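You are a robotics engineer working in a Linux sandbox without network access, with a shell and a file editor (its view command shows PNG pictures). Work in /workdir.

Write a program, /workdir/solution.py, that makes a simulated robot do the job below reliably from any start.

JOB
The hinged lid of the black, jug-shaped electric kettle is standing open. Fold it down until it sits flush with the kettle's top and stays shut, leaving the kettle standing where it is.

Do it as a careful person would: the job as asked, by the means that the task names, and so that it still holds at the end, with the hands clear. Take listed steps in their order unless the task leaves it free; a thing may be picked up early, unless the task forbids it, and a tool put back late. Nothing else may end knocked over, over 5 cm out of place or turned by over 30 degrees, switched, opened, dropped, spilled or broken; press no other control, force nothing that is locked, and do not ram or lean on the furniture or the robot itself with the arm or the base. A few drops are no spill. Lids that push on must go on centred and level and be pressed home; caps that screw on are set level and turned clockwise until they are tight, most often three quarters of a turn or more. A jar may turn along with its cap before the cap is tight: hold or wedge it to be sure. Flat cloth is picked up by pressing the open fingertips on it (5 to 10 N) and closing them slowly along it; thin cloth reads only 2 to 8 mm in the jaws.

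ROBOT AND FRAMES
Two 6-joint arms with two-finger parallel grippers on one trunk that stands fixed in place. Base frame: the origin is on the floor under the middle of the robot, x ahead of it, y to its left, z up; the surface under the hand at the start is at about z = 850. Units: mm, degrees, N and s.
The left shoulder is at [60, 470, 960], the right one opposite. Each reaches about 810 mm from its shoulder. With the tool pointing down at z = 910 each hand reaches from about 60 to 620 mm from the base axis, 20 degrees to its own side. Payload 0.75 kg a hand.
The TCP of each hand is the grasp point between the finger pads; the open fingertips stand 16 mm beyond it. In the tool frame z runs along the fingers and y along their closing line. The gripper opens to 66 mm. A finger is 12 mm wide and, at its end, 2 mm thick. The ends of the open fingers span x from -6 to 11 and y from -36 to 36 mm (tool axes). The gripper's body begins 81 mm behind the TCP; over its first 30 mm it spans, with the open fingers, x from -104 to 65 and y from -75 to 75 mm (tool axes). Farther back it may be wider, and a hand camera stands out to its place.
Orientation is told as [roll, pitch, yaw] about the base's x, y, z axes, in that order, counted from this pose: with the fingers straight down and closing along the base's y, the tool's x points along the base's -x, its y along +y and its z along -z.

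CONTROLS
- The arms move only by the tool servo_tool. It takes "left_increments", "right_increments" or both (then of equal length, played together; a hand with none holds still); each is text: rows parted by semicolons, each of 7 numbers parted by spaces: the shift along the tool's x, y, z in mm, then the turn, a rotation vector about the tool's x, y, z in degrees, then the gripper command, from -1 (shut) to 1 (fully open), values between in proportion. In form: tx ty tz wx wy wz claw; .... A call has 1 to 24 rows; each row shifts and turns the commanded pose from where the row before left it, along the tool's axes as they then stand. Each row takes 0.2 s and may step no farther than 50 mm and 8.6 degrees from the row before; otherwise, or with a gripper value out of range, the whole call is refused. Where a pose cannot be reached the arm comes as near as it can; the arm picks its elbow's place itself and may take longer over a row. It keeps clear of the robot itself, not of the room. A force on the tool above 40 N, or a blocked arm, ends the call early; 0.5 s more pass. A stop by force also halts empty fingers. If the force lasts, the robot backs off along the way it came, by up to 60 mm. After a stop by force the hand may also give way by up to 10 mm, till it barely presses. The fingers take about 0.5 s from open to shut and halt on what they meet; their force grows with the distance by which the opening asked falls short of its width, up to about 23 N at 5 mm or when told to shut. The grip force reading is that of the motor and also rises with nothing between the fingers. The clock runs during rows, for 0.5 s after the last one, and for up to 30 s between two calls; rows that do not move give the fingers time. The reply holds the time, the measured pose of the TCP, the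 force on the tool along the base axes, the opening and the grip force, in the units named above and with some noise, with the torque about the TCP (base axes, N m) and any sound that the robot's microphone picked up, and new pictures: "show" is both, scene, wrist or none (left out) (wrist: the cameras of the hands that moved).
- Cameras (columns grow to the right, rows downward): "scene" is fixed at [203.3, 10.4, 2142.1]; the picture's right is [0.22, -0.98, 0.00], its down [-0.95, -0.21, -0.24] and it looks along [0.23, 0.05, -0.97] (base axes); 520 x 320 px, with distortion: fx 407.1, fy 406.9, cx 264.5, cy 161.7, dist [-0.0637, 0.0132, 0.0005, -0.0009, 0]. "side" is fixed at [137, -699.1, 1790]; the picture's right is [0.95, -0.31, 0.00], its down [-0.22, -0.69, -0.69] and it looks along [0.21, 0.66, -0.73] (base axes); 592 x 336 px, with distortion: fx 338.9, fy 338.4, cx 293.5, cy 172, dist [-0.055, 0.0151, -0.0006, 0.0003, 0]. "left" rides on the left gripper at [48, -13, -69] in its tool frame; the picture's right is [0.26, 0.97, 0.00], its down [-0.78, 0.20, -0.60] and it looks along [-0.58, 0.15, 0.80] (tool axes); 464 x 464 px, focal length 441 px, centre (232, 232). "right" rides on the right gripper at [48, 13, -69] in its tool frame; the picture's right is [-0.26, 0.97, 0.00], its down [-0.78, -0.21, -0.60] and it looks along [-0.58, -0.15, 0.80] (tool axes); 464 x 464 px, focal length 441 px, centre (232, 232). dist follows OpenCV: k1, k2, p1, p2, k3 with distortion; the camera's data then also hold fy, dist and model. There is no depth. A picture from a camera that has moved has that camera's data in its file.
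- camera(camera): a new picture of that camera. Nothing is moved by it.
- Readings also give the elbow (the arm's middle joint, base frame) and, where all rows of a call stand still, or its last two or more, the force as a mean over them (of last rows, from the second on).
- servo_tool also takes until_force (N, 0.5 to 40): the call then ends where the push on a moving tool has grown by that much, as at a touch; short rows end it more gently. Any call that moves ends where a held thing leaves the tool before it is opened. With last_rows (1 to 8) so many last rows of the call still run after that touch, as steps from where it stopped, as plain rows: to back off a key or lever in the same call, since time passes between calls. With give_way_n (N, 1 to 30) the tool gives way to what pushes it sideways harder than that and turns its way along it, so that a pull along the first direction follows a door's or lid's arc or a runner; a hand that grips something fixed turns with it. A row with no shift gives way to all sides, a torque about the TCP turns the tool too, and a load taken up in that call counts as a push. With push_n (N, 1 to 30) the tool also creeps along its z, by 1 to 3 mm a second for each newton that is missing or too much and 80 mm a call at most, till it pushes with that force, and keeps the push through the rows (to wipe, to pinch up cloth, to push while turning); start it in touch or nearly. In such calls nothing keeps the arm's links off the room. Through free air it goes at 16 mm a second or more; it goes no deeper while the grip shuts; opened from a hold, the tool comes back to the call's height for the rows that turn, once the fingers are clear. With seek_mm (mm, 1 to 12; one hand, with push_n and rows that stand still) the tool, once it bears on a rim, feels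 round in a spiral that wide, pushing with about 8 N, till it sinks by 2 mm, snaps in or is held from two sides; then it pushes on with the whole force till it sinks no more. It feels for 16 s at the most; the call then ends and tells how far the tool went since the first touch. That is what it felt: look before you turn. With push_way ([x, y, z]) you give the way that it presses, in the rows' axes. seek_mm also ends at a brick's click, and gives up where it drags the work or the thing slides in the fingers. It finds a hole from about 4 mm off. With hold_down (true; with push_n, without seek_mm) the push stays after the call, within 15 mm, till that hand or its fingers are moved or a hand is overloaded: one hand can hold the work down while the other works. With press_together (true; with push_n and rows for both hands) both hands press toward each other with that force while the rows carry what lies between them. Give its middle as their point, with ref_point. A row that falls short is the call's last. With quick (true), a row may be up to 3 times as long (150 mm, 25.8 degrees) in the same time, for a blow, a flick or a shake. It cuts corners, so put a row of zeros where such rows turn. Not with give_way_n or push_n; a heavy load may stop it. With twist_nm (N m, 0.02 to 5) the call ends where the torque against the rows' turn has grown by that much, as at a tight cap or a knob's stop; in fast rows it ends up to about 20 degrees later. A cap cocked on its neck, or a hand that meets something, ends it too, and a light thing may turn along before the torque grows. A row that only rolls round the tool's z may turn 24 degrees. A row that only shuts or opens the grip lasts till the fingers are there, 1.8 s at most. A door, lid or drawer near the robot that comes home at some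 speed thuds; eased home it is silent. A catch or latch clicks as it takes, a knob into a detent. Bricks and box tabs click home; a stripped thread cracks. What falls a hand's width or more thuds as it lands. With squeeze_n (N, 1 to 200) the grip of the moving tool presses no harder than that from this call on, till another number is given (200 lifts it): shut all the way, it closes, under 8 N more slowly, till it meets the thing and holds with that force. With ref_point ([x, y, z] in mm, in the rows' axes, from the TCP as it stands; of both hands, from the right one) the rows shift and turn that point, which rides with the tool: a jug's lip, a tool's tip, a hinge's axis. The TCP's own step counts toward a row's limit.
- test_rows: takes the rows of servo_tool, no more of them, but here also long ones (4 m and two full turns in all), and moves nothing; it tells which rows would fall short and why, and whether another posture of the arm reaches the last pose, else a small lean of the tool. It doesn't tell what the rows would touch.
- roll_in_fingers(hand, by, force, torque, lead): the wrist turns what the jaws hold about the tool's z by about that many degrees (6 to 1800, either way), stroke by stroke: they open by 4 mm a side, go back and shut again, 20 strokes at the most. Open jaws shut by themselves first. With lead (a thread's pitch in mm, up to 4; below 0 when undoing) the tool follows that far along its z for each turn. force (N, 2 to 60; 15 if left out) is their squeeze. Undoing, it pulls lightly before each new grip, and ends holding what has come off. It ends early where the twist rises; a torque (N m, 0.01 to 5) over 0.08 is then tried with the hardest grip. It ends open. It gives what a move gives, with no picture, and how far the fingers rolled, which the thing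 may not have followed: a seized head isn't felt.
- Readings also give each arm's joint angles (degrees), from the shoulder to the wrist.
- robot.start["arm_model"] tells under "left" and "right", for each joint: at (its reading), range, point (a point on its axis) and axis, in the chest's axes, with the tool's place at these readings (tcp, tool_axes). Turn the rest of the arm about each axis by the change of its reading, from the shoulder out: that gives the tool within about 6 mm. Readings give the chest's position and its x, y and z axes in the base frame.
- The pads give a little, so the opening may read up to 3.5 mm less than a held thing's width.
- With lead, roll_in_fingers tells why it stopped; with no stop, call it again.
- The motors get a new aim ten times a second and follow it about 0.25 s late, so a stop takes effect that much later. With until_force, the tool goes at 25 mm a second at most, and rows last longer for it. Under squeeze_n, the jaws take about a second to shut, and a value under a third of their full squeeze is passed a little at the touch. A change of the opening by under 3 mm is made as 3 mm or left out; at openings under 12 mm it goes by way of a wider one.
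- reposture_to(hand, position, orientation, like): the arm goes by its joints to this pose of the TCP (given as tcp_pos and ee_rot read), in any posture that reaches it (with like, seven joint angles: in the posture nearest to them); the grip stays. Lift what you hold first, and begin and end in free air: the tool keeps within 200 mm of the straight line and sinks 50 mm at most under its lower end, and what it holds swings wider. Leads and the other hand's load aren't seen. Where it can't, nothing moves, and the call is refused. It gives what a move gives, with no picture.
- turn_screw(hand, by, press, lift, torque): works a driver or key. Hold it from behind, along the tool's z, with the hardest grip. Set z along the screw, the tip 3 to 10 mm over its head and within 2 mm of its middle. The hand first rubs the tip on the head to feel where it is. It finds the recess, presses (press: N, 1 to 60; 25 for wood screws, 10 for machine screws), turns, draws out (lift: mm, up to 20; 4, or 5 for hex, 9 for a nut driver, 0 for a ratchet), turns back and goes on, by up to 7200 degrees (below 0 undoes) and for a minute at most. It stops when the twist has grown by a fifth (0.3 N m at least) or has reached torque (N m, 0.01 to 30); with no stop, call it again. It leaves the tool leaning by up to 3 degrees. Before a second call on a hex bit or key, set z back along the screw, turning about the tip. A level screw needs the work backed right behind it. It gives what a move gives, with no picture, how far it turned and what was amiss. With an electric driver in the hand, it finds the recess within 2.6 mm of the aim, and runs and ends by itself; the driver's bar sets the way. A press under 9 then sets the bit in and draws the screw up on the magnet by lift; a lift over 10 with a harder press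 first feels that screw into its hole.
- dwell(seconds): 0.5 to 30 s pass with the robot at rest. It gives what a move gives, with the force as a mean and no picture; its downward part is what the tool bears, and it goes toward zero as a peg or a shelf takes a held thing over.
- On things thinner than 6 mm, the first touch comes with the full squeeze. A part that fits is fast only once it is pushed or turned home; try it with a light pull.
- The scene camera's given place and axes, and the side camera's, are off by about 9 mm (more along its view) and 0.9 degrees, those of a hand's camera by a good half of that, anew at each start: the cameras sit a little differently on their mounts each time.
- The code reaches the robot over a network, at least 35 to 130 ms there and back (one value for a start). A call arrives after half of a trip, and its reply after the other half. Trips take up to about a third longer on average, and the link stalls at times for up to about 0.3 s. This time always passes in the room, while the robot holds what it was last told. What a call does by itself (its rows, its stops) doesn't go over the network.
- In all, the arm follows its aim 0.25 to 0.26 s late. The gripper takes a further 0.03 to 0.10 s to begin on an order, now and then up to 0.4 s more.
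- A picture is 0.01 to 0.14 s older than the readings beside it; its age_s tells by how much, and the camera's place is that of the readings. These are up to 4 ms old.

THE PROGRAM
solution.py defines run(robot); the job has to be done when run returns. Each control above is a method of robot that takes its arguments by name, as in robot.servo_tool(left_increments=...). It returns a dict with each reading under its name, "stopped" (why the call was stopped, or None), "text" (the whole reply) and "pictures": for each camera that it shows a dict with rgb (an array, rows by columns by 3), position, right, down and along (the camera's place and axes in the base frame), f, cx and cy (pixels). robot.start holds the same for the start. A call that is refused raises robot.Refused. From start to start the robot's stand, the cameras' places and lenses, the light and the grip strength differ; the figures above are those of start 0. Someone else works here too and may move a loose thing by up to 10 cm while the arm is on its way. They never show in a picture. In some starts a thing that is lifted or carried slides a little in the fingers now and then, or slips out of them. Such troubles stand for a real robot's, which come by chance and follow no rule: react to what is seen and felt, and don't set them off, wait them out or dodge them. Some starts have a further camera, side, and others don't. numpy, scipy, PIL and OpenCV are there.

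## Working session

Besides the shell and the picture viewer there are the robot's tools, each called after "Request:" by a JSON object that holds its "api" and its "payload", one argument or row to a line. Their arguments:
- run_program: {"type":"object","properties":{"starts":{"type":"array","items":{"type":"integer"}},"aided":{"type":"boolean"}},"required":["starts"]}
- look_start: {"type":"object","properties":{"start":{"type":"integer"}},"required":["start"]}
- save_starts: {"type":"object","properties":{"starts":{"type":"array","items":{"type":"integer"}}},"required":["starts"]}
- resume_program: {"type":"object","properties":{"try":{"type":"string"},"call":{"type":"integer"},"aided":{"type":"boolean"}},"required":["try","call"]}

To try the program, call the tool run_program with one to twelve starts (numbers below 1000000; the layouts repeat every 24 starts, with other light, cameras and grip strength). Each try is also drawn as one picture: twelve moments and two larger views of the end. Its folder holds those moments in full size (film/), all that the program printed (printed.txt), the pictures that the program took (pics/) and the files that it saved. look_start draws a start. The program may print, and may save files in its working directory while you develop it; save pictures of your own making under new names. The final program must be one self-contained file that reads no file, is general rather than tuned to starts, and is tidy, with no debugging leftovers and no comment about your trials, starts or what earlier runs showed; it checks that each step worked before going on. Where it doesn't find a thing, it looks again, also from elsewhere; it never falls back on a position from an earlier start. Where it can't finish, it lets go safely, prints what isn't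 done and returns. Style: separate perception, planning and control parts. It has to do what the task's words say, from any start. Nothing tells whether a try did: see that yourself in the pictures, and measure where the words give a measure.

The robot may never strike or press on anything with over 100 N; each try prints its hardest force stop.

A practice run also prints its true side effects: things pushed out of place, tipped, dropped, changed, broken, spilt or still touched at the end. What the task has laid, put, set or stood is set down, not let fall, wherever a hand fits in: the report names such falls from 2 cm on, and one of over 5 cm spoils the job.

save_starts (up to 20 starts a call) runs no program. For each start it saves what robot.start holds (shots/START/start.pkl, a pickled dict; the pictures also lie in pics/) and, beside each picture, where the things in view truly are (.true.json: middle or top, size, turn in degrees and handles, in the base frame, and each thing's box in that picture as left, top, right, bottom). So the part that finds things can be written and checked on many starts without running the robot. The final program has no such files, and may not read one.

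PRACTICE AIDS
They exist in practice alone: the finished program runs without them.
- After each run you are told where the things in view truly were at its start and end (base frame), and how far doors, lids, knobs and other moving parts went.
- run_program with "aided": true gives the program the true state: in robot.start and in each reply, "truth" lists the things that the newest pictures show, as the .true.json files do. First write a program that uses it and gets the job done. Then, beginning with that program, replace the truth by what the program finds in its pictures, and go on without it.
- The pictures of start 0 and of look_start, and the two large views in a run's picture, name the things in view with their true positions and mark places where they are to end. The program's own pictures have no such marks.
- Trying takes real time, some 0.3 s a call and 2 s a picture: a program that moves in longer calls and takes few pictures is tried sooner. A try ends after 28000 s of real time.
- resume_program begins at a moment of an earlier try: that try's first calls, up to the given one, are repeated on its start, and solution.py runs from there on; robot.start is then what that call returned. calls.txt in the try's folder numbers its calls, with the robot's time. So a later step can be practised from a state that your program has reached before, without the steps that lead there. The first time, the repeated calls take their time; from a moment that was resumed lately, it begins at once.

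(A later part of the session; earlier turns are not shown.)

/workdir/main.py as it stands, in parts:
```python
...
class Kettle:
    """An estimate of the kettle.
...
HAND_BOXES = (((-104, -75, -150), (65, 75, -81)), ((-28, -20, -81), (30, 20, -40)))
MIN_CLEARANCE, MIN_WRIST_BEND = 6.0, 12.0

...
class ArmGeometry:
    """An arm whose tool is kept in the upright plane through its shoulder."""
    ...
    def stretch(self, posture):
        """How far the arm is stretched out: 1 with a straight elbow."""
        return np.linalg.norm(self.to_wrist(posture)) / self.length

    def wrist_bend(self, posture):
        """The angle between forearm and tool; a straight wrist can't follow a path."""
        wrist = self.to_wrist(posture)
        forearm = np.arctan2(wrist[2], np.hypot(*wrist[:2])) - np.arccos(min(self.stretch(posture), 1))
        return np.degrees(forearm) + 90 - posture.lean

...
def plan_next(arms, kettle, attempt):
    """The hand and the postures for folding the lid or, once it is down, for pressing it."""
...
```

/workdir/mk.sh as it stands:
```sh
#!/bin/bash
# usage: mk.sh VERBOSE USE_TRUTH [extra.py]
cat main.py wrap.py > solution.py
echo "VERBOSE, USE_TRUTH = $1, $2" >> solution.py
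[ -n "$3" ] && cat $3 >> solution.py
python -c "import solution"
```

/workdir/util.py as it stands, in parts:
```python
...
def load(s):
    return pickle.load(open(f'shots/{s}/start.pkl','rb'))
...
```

```bash
cd /workdir && cat > t10.py <<'E'
from dbg import *
d=load(0); A=[M.ArmGeometry(d,s) for s in ('left','right')]
print(A[0].length,A[0].hand_length,A[0].shoulder, d['arm_model']['left']['range'])
import sys
for bend in (12,6,0,-20):
    M.MIN_WRIST_BEND=bend
    print('bend',bend)
    for x in (420,470,520,570,620,645,670):
        row=[]
        for y in (-100,-50,0,50,100,150):
            out=[]
            for lid in (85.,2.):
                k=M.Kettle(np.array([x,y,847,90,0,0,0.]),lid)
                try:
                    side,P=M.plan_next(A,k,0); a=A[side=='right']; out.append('%s%2d/%2d/%3d'%(side[0],P[0].lean,100*max(a.stretch(p) for p in P),min(a.wrist_bend(p) for p in P)))
                except M.GiveUp as e: out.append('   ----   ')
            row.append(' '.join(out))
        print(x,' | '.join(row))
E
python t10.py
```

```text
605.9210484363163 215.7060339599182 [ 60. 470. 960.] [[-175.0, 175.0], [-104.0, 70.0], [0.0, 0.0], [2.0, 178.0], [-175.0, 175.0], [-105.0, 126.0], [-175.0, 175.0]]
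bend 12
420 r32/88/ 65 l54/88/ 30 | r38/89/ 57 l44/89/ 43 | r48/88/ 43 l36/88/ 53 | r58/88/ 28 l28/88/ 63 | r68/89/ 14 l24/86/ 67 | l40/88/ 50 l24/82/ 65
470 r38/89/ 58 l62/88/ 19 | r46/88/ 46 l52/88/ 33 | r56/88/ 31 l44/88/ 43 | r66/88/ 17 l36/88/ 53 | l54/88/ 30 l28/89/ 64 | l48/88/ 39 l24/87/ 68
520 r46/89/ 47 l68/90/ 13 | r54/89/ 35 l60/89/ 22 | r64/88/ 20 l52/88/ 32 | r70/91/ 13 l44/88/ 43 | l62/89/ 19 l38/88/ 51 | l54/89/ 31 l32/88/ 58
570 r56/88/ 33 l70/94/ 15 | r64/89/ 21 l68/90/ 13 | r70/91/ 13 l62/88/ 19 | r72/95/ 13 l54/88/ 30 | l66/91/ 14 l46/89/ 41 | l64/88/ 16 l40/89/ 49
620 r66/89/ 19 l76/97/ 12 | r70/92/ 14 l72/94/ 12 | r72/96/ 14 l68/91/ 13 |    ----    l64/88/ 17 | l68/96/ 15 l56/89/ 28 | l68/92/ 12 l52/88/ 32
645 r70/90/ 14 r60/97/ 31 | r72/94/ 13 l74/96/ 12 | r74/98/ 14 l70/93/ 13 |    ----    l68/90/ 12 | l70/98/ 14 l62/89/ 20 | l68/95/ 14 l56/89/ 28
670 r72/92/ 13    ----    | r74/96/ 13 l76/98/ 14 |    ----    l72/95/ 13 |    ----    l70/92/ 12 |    ----    l68/89/ 12 | l70/97/ 13 l62/89/ 20
bend 6
420 r32/88/ 65 l54/88/ 30 | r38/89/ 57 l44/89/ 43 | r48/88/ 43 l36/88/ 53 | r58/88/ 28 l28/88/ 63 | r70/88/ 10 l24/86/ 67 | l40/88/ 50 l24/82/ 65
470 r38/89/ 58 l62/88/ 19 | r46/88/ 46 l52/88/ 33 | r56/88/ 31 l44/88/ 43 | r66/88/ 17 l36/88/ 53 | l54/88/ 30 l28/89/ 64 | l48/88/ 39 l24/87/ 68
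520 r46/89/ 47 l72/88/  6 | r54/89/ 35 l60/89/ 22 | r64/88/ 20 l52/88/ 32 | r74/90/  6 l44/88/ 43 | l62/89/ 19 l38/88/ 51 | l54/89/ 31 l32/88/ 58
570 r56/88/ 33 l74/93/  7 | r64/89/ 21 l70/89/  9 | r74/89/  6 l62/88/ 19 | r76/94/  6 l54/88/ 30 | l70/89/  7 l46/89/ 41 | l64/88/ 16 l40/89/ 49
620 r66/89/ 19 l78/97/  8 | r74/90/  7 l74/93/  8 | r76/94/  7 l72/89/  6 | l74/98/  7 l64/88/ 17 | l72/94/  8 l56/89/ 28 | l70/91/  9 l52/88/ 32
645 r74/88/  7 l82/98/  6 | r76/92/  6 l76/95/  8 | r78/96/  7 l74/91/  6 |    ----    l70/89/  9 | l74/96/  7 l62/89/ 20 | l72/93/  7 l56/89/ 28
670 r76/91/  6    ----    | r78/95/  6 l80/97/  6 |    ----    l76/94/  6 |    ----    l72/91/  8 | l76/98/  6 l70/88/  8 | l74/95/  6 l62/89/ 20
bend 0
420 r32/88/ 65 l54/88/ 30 | r38/89/ 57 l44/89/ 43 | r48/88/ 43 l36/88/ 53 | r58/88/ 28 l28/88/ 63 | r70/88/ 10 l24/86/ 67 | l40/88/ 50 l24/82/ 65
470 r38/89/ 58 l62/88/ 19 | r46/88/ 46 l52/88/ 33 | r56/88/ 31 l44/88/ 43 | r66/88/ 17 l36/88/ 53 | l54/88/ 30 l28/89/ 64 | l48/88/ 39 l24/87/ 68
520 r46/89/ 47 l72/88/  6 | r54/89/ 35 l60/89/ 22 | r64/88/ 20 l52/88/ 32 | r76/89/  2 l44/88/ 43 | l62/89/ 19 l38/88/ 51 | l54/89/ 31 l32/88/ 58
570 r56/88/ 33 l78/91/  0 | r64/89/ 21 l72/88/  5 | r76/88/  3 l62/88/ 19 | r78/93/  3 l54/88/ 30 | l72/88/  4 l46/89/ 41 | l64/88/ 16 l40/89/ 49
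620 r66/89/ 19 l82/95/  1 | r78/88/  0 l78/92/  1 | r80/93/  0 l74/88/  3 | r80/98/  5 l64/88/ 17 | l76/92/  1 l56/89/ 28 | l74/89/  2 l52/88/ 32
645 r74/88/  7 l84/98/  3 | r78/91/  3 l80/94/  1 | r82/95/  0 l76/91/  2 | l80/98/  0 l70/89/  9 | l78/94/  0 l62/89/ 20 | l76/91/  0 l56/89/ 28
670 r78/90/  2    ----    | r80/94/  2 l82/96/  2 | r82/98/  3 l78/93/  3 |    ----    l76/89/  1 | l78/97/  2 l70/88/  8 | l76/94/  3 l62/89/ 20
bend -20
420 r32/88/ 65 l54/88/ 30 | r38/89/ 57 l44/89/ 43 | r48/88/ 43 l36/88/ 53 | r58/88/ 28 l28/88/ 63 | r70/88/ 10 l24/86/ 67 | l40/88/ 50 l24/82/ 65
470 r38/89/ 58 l62/88/ 19 | r46/88/ 46 l52/88/ 33 | r56/88/ 31 l44/88/ 43 | r66/88/ 17 l36/88/ 53 | l54/88/ 30 l28/89/ 64 | l48/88/ 39 l24/87/ 68
520 r46/89/ 47 l72/88/  6 | r54/89/ 35 l60/89/ 22 | r64/88/ 20 l52/88/ 32 | r76/89/  2 l44/88/ 43 | l62/89/ 19 l38/88/ 51 | l54/89/ 31 l32/88/ 58
570 r56/88/ 33 l86/89/-12 | r64/89/ 21 l72/88/  5 | r76/88/  3 l62/88/ 19 | r78/93/  3 l54/88/ 30 | l72/88/  4 l46/89/ 41 | l64/88/ 16 l40/89/ 49
620 r66/89/ 19 l86/94/ -5 | r78/88/  0 l86/89/-12 | r80/93/  0 l74/88/  3 | r80/98/  5 l64/88/ 17 | l80/91/ -5 l56/89/ 28 | l74/89/  2 l52/88/ 32
645 r74/88/  7 l86/97/  0 | r84/90/ -6 l86/92/ -8 | r82/95/  0 l82/89/ -7 | l80/98/  0 l70/89/  9 | l78/94/  0 l62/89/ 20 | l80/89/ -5 l56/89/ 28
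670 r84/88/ -7    ----    | r86/92/ -7 l86/95/ -4 | r82/98/  3 l86/91/-10 |    ----    l78/89/ -1 | l78/97/  2 l70/88/  8 | l80/93/ -3 l62/89/ 20
```

```bash
cd /workdir && sed -i 's/^MIN_CLEARANCE, MIN_WRIST_BEND = 6.0, 12.0/MIN_CLEARANCE, MIN_WRIST_BEND = 6.0, 6.0/' main.py && ./mk.sh 0 0 && tail -3 solution.py
```

```text
        print('max F', max([round(float(np.linalg.norm(r[s + '_wrist_force']))) for r in _LOG for s in ('left', 'right') if s + '_increments' in r['kw']] or [0]))
        _pickle.dump(_LOG, open('log.pkl', 'wb'))
VERBOSE, USE_TRUTH = 0, 0
```

Request:
{"api": "run_program", "payload": {
  "starts": [9,10,11],
  "aided": true
}}

```text
start 9: the program ran to its end; ended at 79 s after 39 calls; force stops 0; side effects: none; picture: runs/011_start9/film.png
truly, at the start (base frame, mm): kettle lid middle [520.0, 33.0, 1092.0], turned to 84.8 degrees (shut 0.0, open 85.0); oven glove middle [411.0, 511.0, 864.0], turned -82.0 degrees; kettle cord middle [592.0, 453.0, 860.0]; kettle plug middle [540.0, 788.0, 980.0], turned 0.0 degrees; hob minus key middle [612.0, -435.0, 856.0], slid to -0.0 (shut 0.0, open 2.0); hob power key middle [612.0, -515.0, 856.0], slid to -0.0 (shut 0.0, open 2.0)
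truly, at the end (base frame, mm): kettle lid middle [520.0, 58.0, 1053.0], turned to -0.0 degrees (shut 0.0, open 85.0); oven glove middle [411.0, 511.0, 864.0], turned -82.0 degrees; kettle cord middle [592.0, 453.0, 860.0]; kettle plug middle [540.0, 788.0, 980.0], turned 0.0 degrees; hob minus key middle [612.0, -435.0, 856.0], slid to -0.0 (shut 0.0, open 2.0); hob power key middle [612.0, -515.0, 856.0], slid to -0.0 (shut 0.0, open 2.0)
truly, parts that move: kettle lid turns from 0 (shut) to 85 (open) degrees: 84.8 at the start, -0 to 84.8 on the way, -0 at the end; hob minus key slides from 0 (shut) to 2 (open) mm: -0 at the start, -0 to -0 on the way, -0 at the end; hob power key slides from 0 (shut) to 2 (open) mm: -0 at the start, -0 to -0 on the way, -0 at the end; kettle switch turns from 0 (shut) to 12 (open) degrees: 0 at the start, 0 to 0 on the way, 0 at the end; rice cooker lid catch turns from 0 (shut) to 22 (open) degrees: -0 at the start, -0 to -0 on the way, -0 at the end
search scene ([519.0, 53.8, 836.7, 89.7, -0.0, -0.0, 0.0], 85.0, 0.92) true ([520.0, 25.0, 1059.0], 84.8)
search right ([528.7, 65.5, 832.8, 89.4, -1.1, -0.4, 0.1], 85.0, 0.97) true ([520.0, 25.0, 1059.0], 84.8)
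search right ([527.6, 64.8, 832.9, 89.3, -1.0, -0.3, 0.1], 85.0, 0.92) true ([520.0, 25.0, 1059.0], 84.8)
  lid 85.0
track right ([529.2, 64.8, 833.3, 89.5, -1.1, -0.2, 0.1], 85.0, 0.94) true ([520.0, 25.0, 1059.0], 84.8)
search right ([527.1, 64.2, 832.3, 89.3, -1.1, -0.2, 0.1], 2.0, 0.94) true ([520.0, 25.0, 1059.0], 2.6)
  lid 2.0
  seam None
search left ([524.0, 48.2, 852.4, 90.7, -0.7, -0.7, 0.1], 2.0, 0.96) true ([520.0, 25.0, 1059.0], 2.6)
search left ([522.7, 47.2, 851.6, 90.2, -0.6, -0.8, 0.0], 2.0, 0.96) true ([520.0, 25.0, 1059.0], 2.6)
  lid 2.0
  seam 1.7
track left ([526.0, 48.0, 851.1, 91.0, -0.8, -0.9, -0.1], 2.0, 1.0) true ([520.0, 25.0, 1059.0], 2.6)
  64s left rows 1 tip [ 531.   89. 1055.] F [12. -9. 18.] click 
search left ([522.5, 47.2, 851.5, 90.2, -0.6, -0.7, -0.0], 2.0, 0.98) true ([520.0, 25.0, 1059.0], -0.0)
  lid 2.0
  seam 0.86
Done: the kettle's lid is shut.
max F 34

start 10: the program ran to its end; ended at 81 s after 41 calls; force stops 0; side effects: none; picture: runs/011_start10/film.png
truly, at the start (base frame, mm): kettle lid middle [570.0, -17.0, 1092.0], turned to 84.8 degrees (shut 0.0, open 85.0); oven glove middle [461.0, 461.0, 864.0], turned -82.0 degrees; kettle plug middle [590.0, 738.0, 980.0], turned 0.0 degrees
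truly, at the end (base frame, mm): kettle lid middle [570.0, 8.0, 1053.0], turned to -0.0 degrees (shut 0.0, open 85.0); oven glove middle [461.0, 461.0, 864.0], turned -82.0 degrees; kettle plug middle [590.0, 738.0, 980.0], turned 0.0 degrees
truly, parts that move: kettle lid turns from 0 (shut) to 85 (open) degrees: 84.8 at the start, -0 to 84.8 on the way, -0 at the end; kettle switch turns from 0 (shut) to 12 (open) degrees: 0 at the start, 0 to 0 on the way, 0 at the end; cook key slides from 0 (shut) to 2 (open) mm: -0 at the start, -0 to -0 on the way, -0 at the end; rice cooker lid catch turns from 0 (shut) to 22 (open) degrees: -0 at the start, -0 to -0 on the way, -0 at the end
search scene ([566.6, -3.2, 843.9, 90.2, -0.0, -0.0, 0.0], 85.0, 0.97) true ([570.0, -25.0, 1059.0], 84.8)
search right ([570.1, -2.6, 853.9, 87.9, 3.2, 0.3, -0.0], 85.0, 0.95) true ([570.0, -25.0, 1059.0], 84.8)
search right ([562.6, 2.6, 854.4, 88.9, 3.2, 0.6, -0.1], 85.0, 0.9) true ([570.0, -25.0, 1059.0], 84.8)
  lid 85.0
track right ([559.3, 8.0, 852.5, 89.3, 3.3, 0.4, -0.2], 85.0, 0.97) true ([570.0, -25.0, 1059.0], 84.8)
search right ([562.1, 1.6, 854.8, 88.9, 3.1, 0.8, -0.1], 2.0, 0.94) true ([570.0, -25.0, 1059.0], 2.7)
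  lid 2.0
  seam None
search left ([570.4, -6.3, 849.6, 89.6, -4.4, 3.0, 0.5], 2.0, 0.93) true ([570.0, -25.0, 1059.0], 2.7)
search left ([569.8, -5.6, 848.7, 88.8, -4.0, 2.9, 0.2], 2.0, 0.98) true ([570.0, -25.0, 1059.0], 2.7)
  lid 2.0
  seam 1.32
track left ([569.5, -5.7, 849.0, 88.5, -4.7, 2.3, 0.1], 2.0, 0.91) true ([570.0, -25.0, 1059.0], 2.7)
  66s left rows 1 tip [ 574.   37. 1054.] F [ 9. -8. 16.] click 
search left ([569.5, -6.1, 849.4, 88.6, -4.0, 2.9, 0.2], 2.0, 0.9) true ([570.0, -25.0, 1059.0], -0.0)
  lid 2.0
  seam 0.66
Done: the kettle's lid is shut.
max F 30

start 11: the program ran to its end; ended at 78 s after 38 calls; force stops 0; side effects: none; picture: runs/011_start11/film.png
truly, at the start (base frame, mm): kettle lid middle [520.0, -17.0, 1092.0], turned to 84.8 degrees (shut 0.0, open 85.0); oven glove middle [411.0, 461.0, 864.0], turned -82.0 degrees; kettle plug middle [540.0, 738.0, 980.0], turned 0.0 degrees; kettle cord middle [592.0, 403.0, 860.0]; hob minus key middle [612.0, -485.0, 856.0], slid to -0.0 (shut 0.0, open 2.0); hob power key middle [612.0, -565.0, 856.0], slid to -0.0 (shut 0.0, open 2.0); left ring key middle [612.0, -360.0, 856.0], slid to -0.0 (shut 0.0, open 2.0)
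truly, at the end (base frame, mm): kettle lid middle [520.0, 8.0, 1053.0], turned to -0.0 degrees (shut 0.0, open 85.0); oven glove middle [411.0, 461.0, 864.0], turned -82.0 degrees; kettle plug middle [540.0, 738.0, 980.0], turned 0.0 degrees; kettle cord middle [592.0, 403.0, 860.0]; hob minus key middle [612.0, -485.0, 856.0], slid to -0.0 (shut 0.0, open 2.0); hob power key middle [612.0, -565.0, 856.0], slid to -0.0 (shut 0.0, open 2.0); left ring key middle [612.0, -360.0, 856.0], slid to -0.0 (shut 0.0, open 2.0)
truly, parts that move: kettle lid turns from 0 (shut) to 85 (open) degrees: 84.8 at the start, -0 to 84.8 on the way, -0 at the end; hob minus key slides from 0 (shut) to 2 (open) mm: -0 at the start, -0 to -0 on the way, -0 at the end; hob power key slides from 0 (shut) to 2 (open) mm: -0 at the start, -0 to -0 on the way, -0 at the end; left ring key slides from 0 (shut) to 2 (open) mm: -0 at the start, -0 to -0 on the way, -0 at the end; kettle switch turns from 0 (shut) to 12 (open) degrees: 0 at the start, 0 to 0 on the way, 0 at the end; rice cooker lid catch turns from 0 (shut) to 22 (open) degrees: -0 at the start, -0 to -0 on the way, -0 at the end; cook key slides from 0 (shut) to 2 (open) mm: -0 at the start, -0 to -0 on the way, -0 at the end
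search scene ([531.2, 15.4, 851.0, 90.2, -0.0, 0.0, -0.0], 85.0, 0.95) true ([520.0, -25.0, 1059.0], 84.8)
search right ([520.2, -7.9, 847.0, 91.4, -1.2, -2.6, 0.1], 85.0, 0.94) true ([520.0, -25.0, 1059.0], 84.8)
search right ([525.9, -15.1, 847.0, 89.7, -1.5, -2.6, 0.1], 85.0, 0.87) true ([520.0, -25.0, 1059.0], 84.8)
  lid 85.0
track right ([523.6, -14.6, 847.5, 90.0, -1.7, -2.4, 0.0], 85.0, 0.94) true ([520.0, -25.0, 1059.0], 84.8)
search right ([525.1, -15.7, 847.2, 90.0, -1.6, -2.5, 0.4], 2.0, 0.92) true ([520.0, -25.0, 1059.0], 2.6)
  lid 2.0
  seam None
search left ([515.0, -7.8, 850.8, 91.2, 1.0, -0.2, -0.1], 2.0, 0.96) true ([520.0, -25.0, 1059.0], 2.6)
search left ([512.8, -8.5, 850.4, 90.8, 1.1, -0.0, 0.0], 2.0, 0.99) true ([520.0, -25.0, 1059.0], 2.6)
  lid 2.0
  seam 1.54
track left ([515.0, -9.5, 850.9, 91.4, 1.0, -0.5, -0.1], 2.0, 1.0) true ([520.0, -25.0, 1059.0], 2.6)
  64s left rows 1 tip [ 520.   32. 1062.] F [ 13. -11.  17.] click 
search left ([512.6, -8.7, 850.5, 90.7, 1.1, 0.0, -0.1], 2.0, 0.99) true ([520.0, -25.0, 1059.0], -0.0)
  lid 2.0
  seam 0.79
Done: the kettle's lid is shut.
max F 29
```

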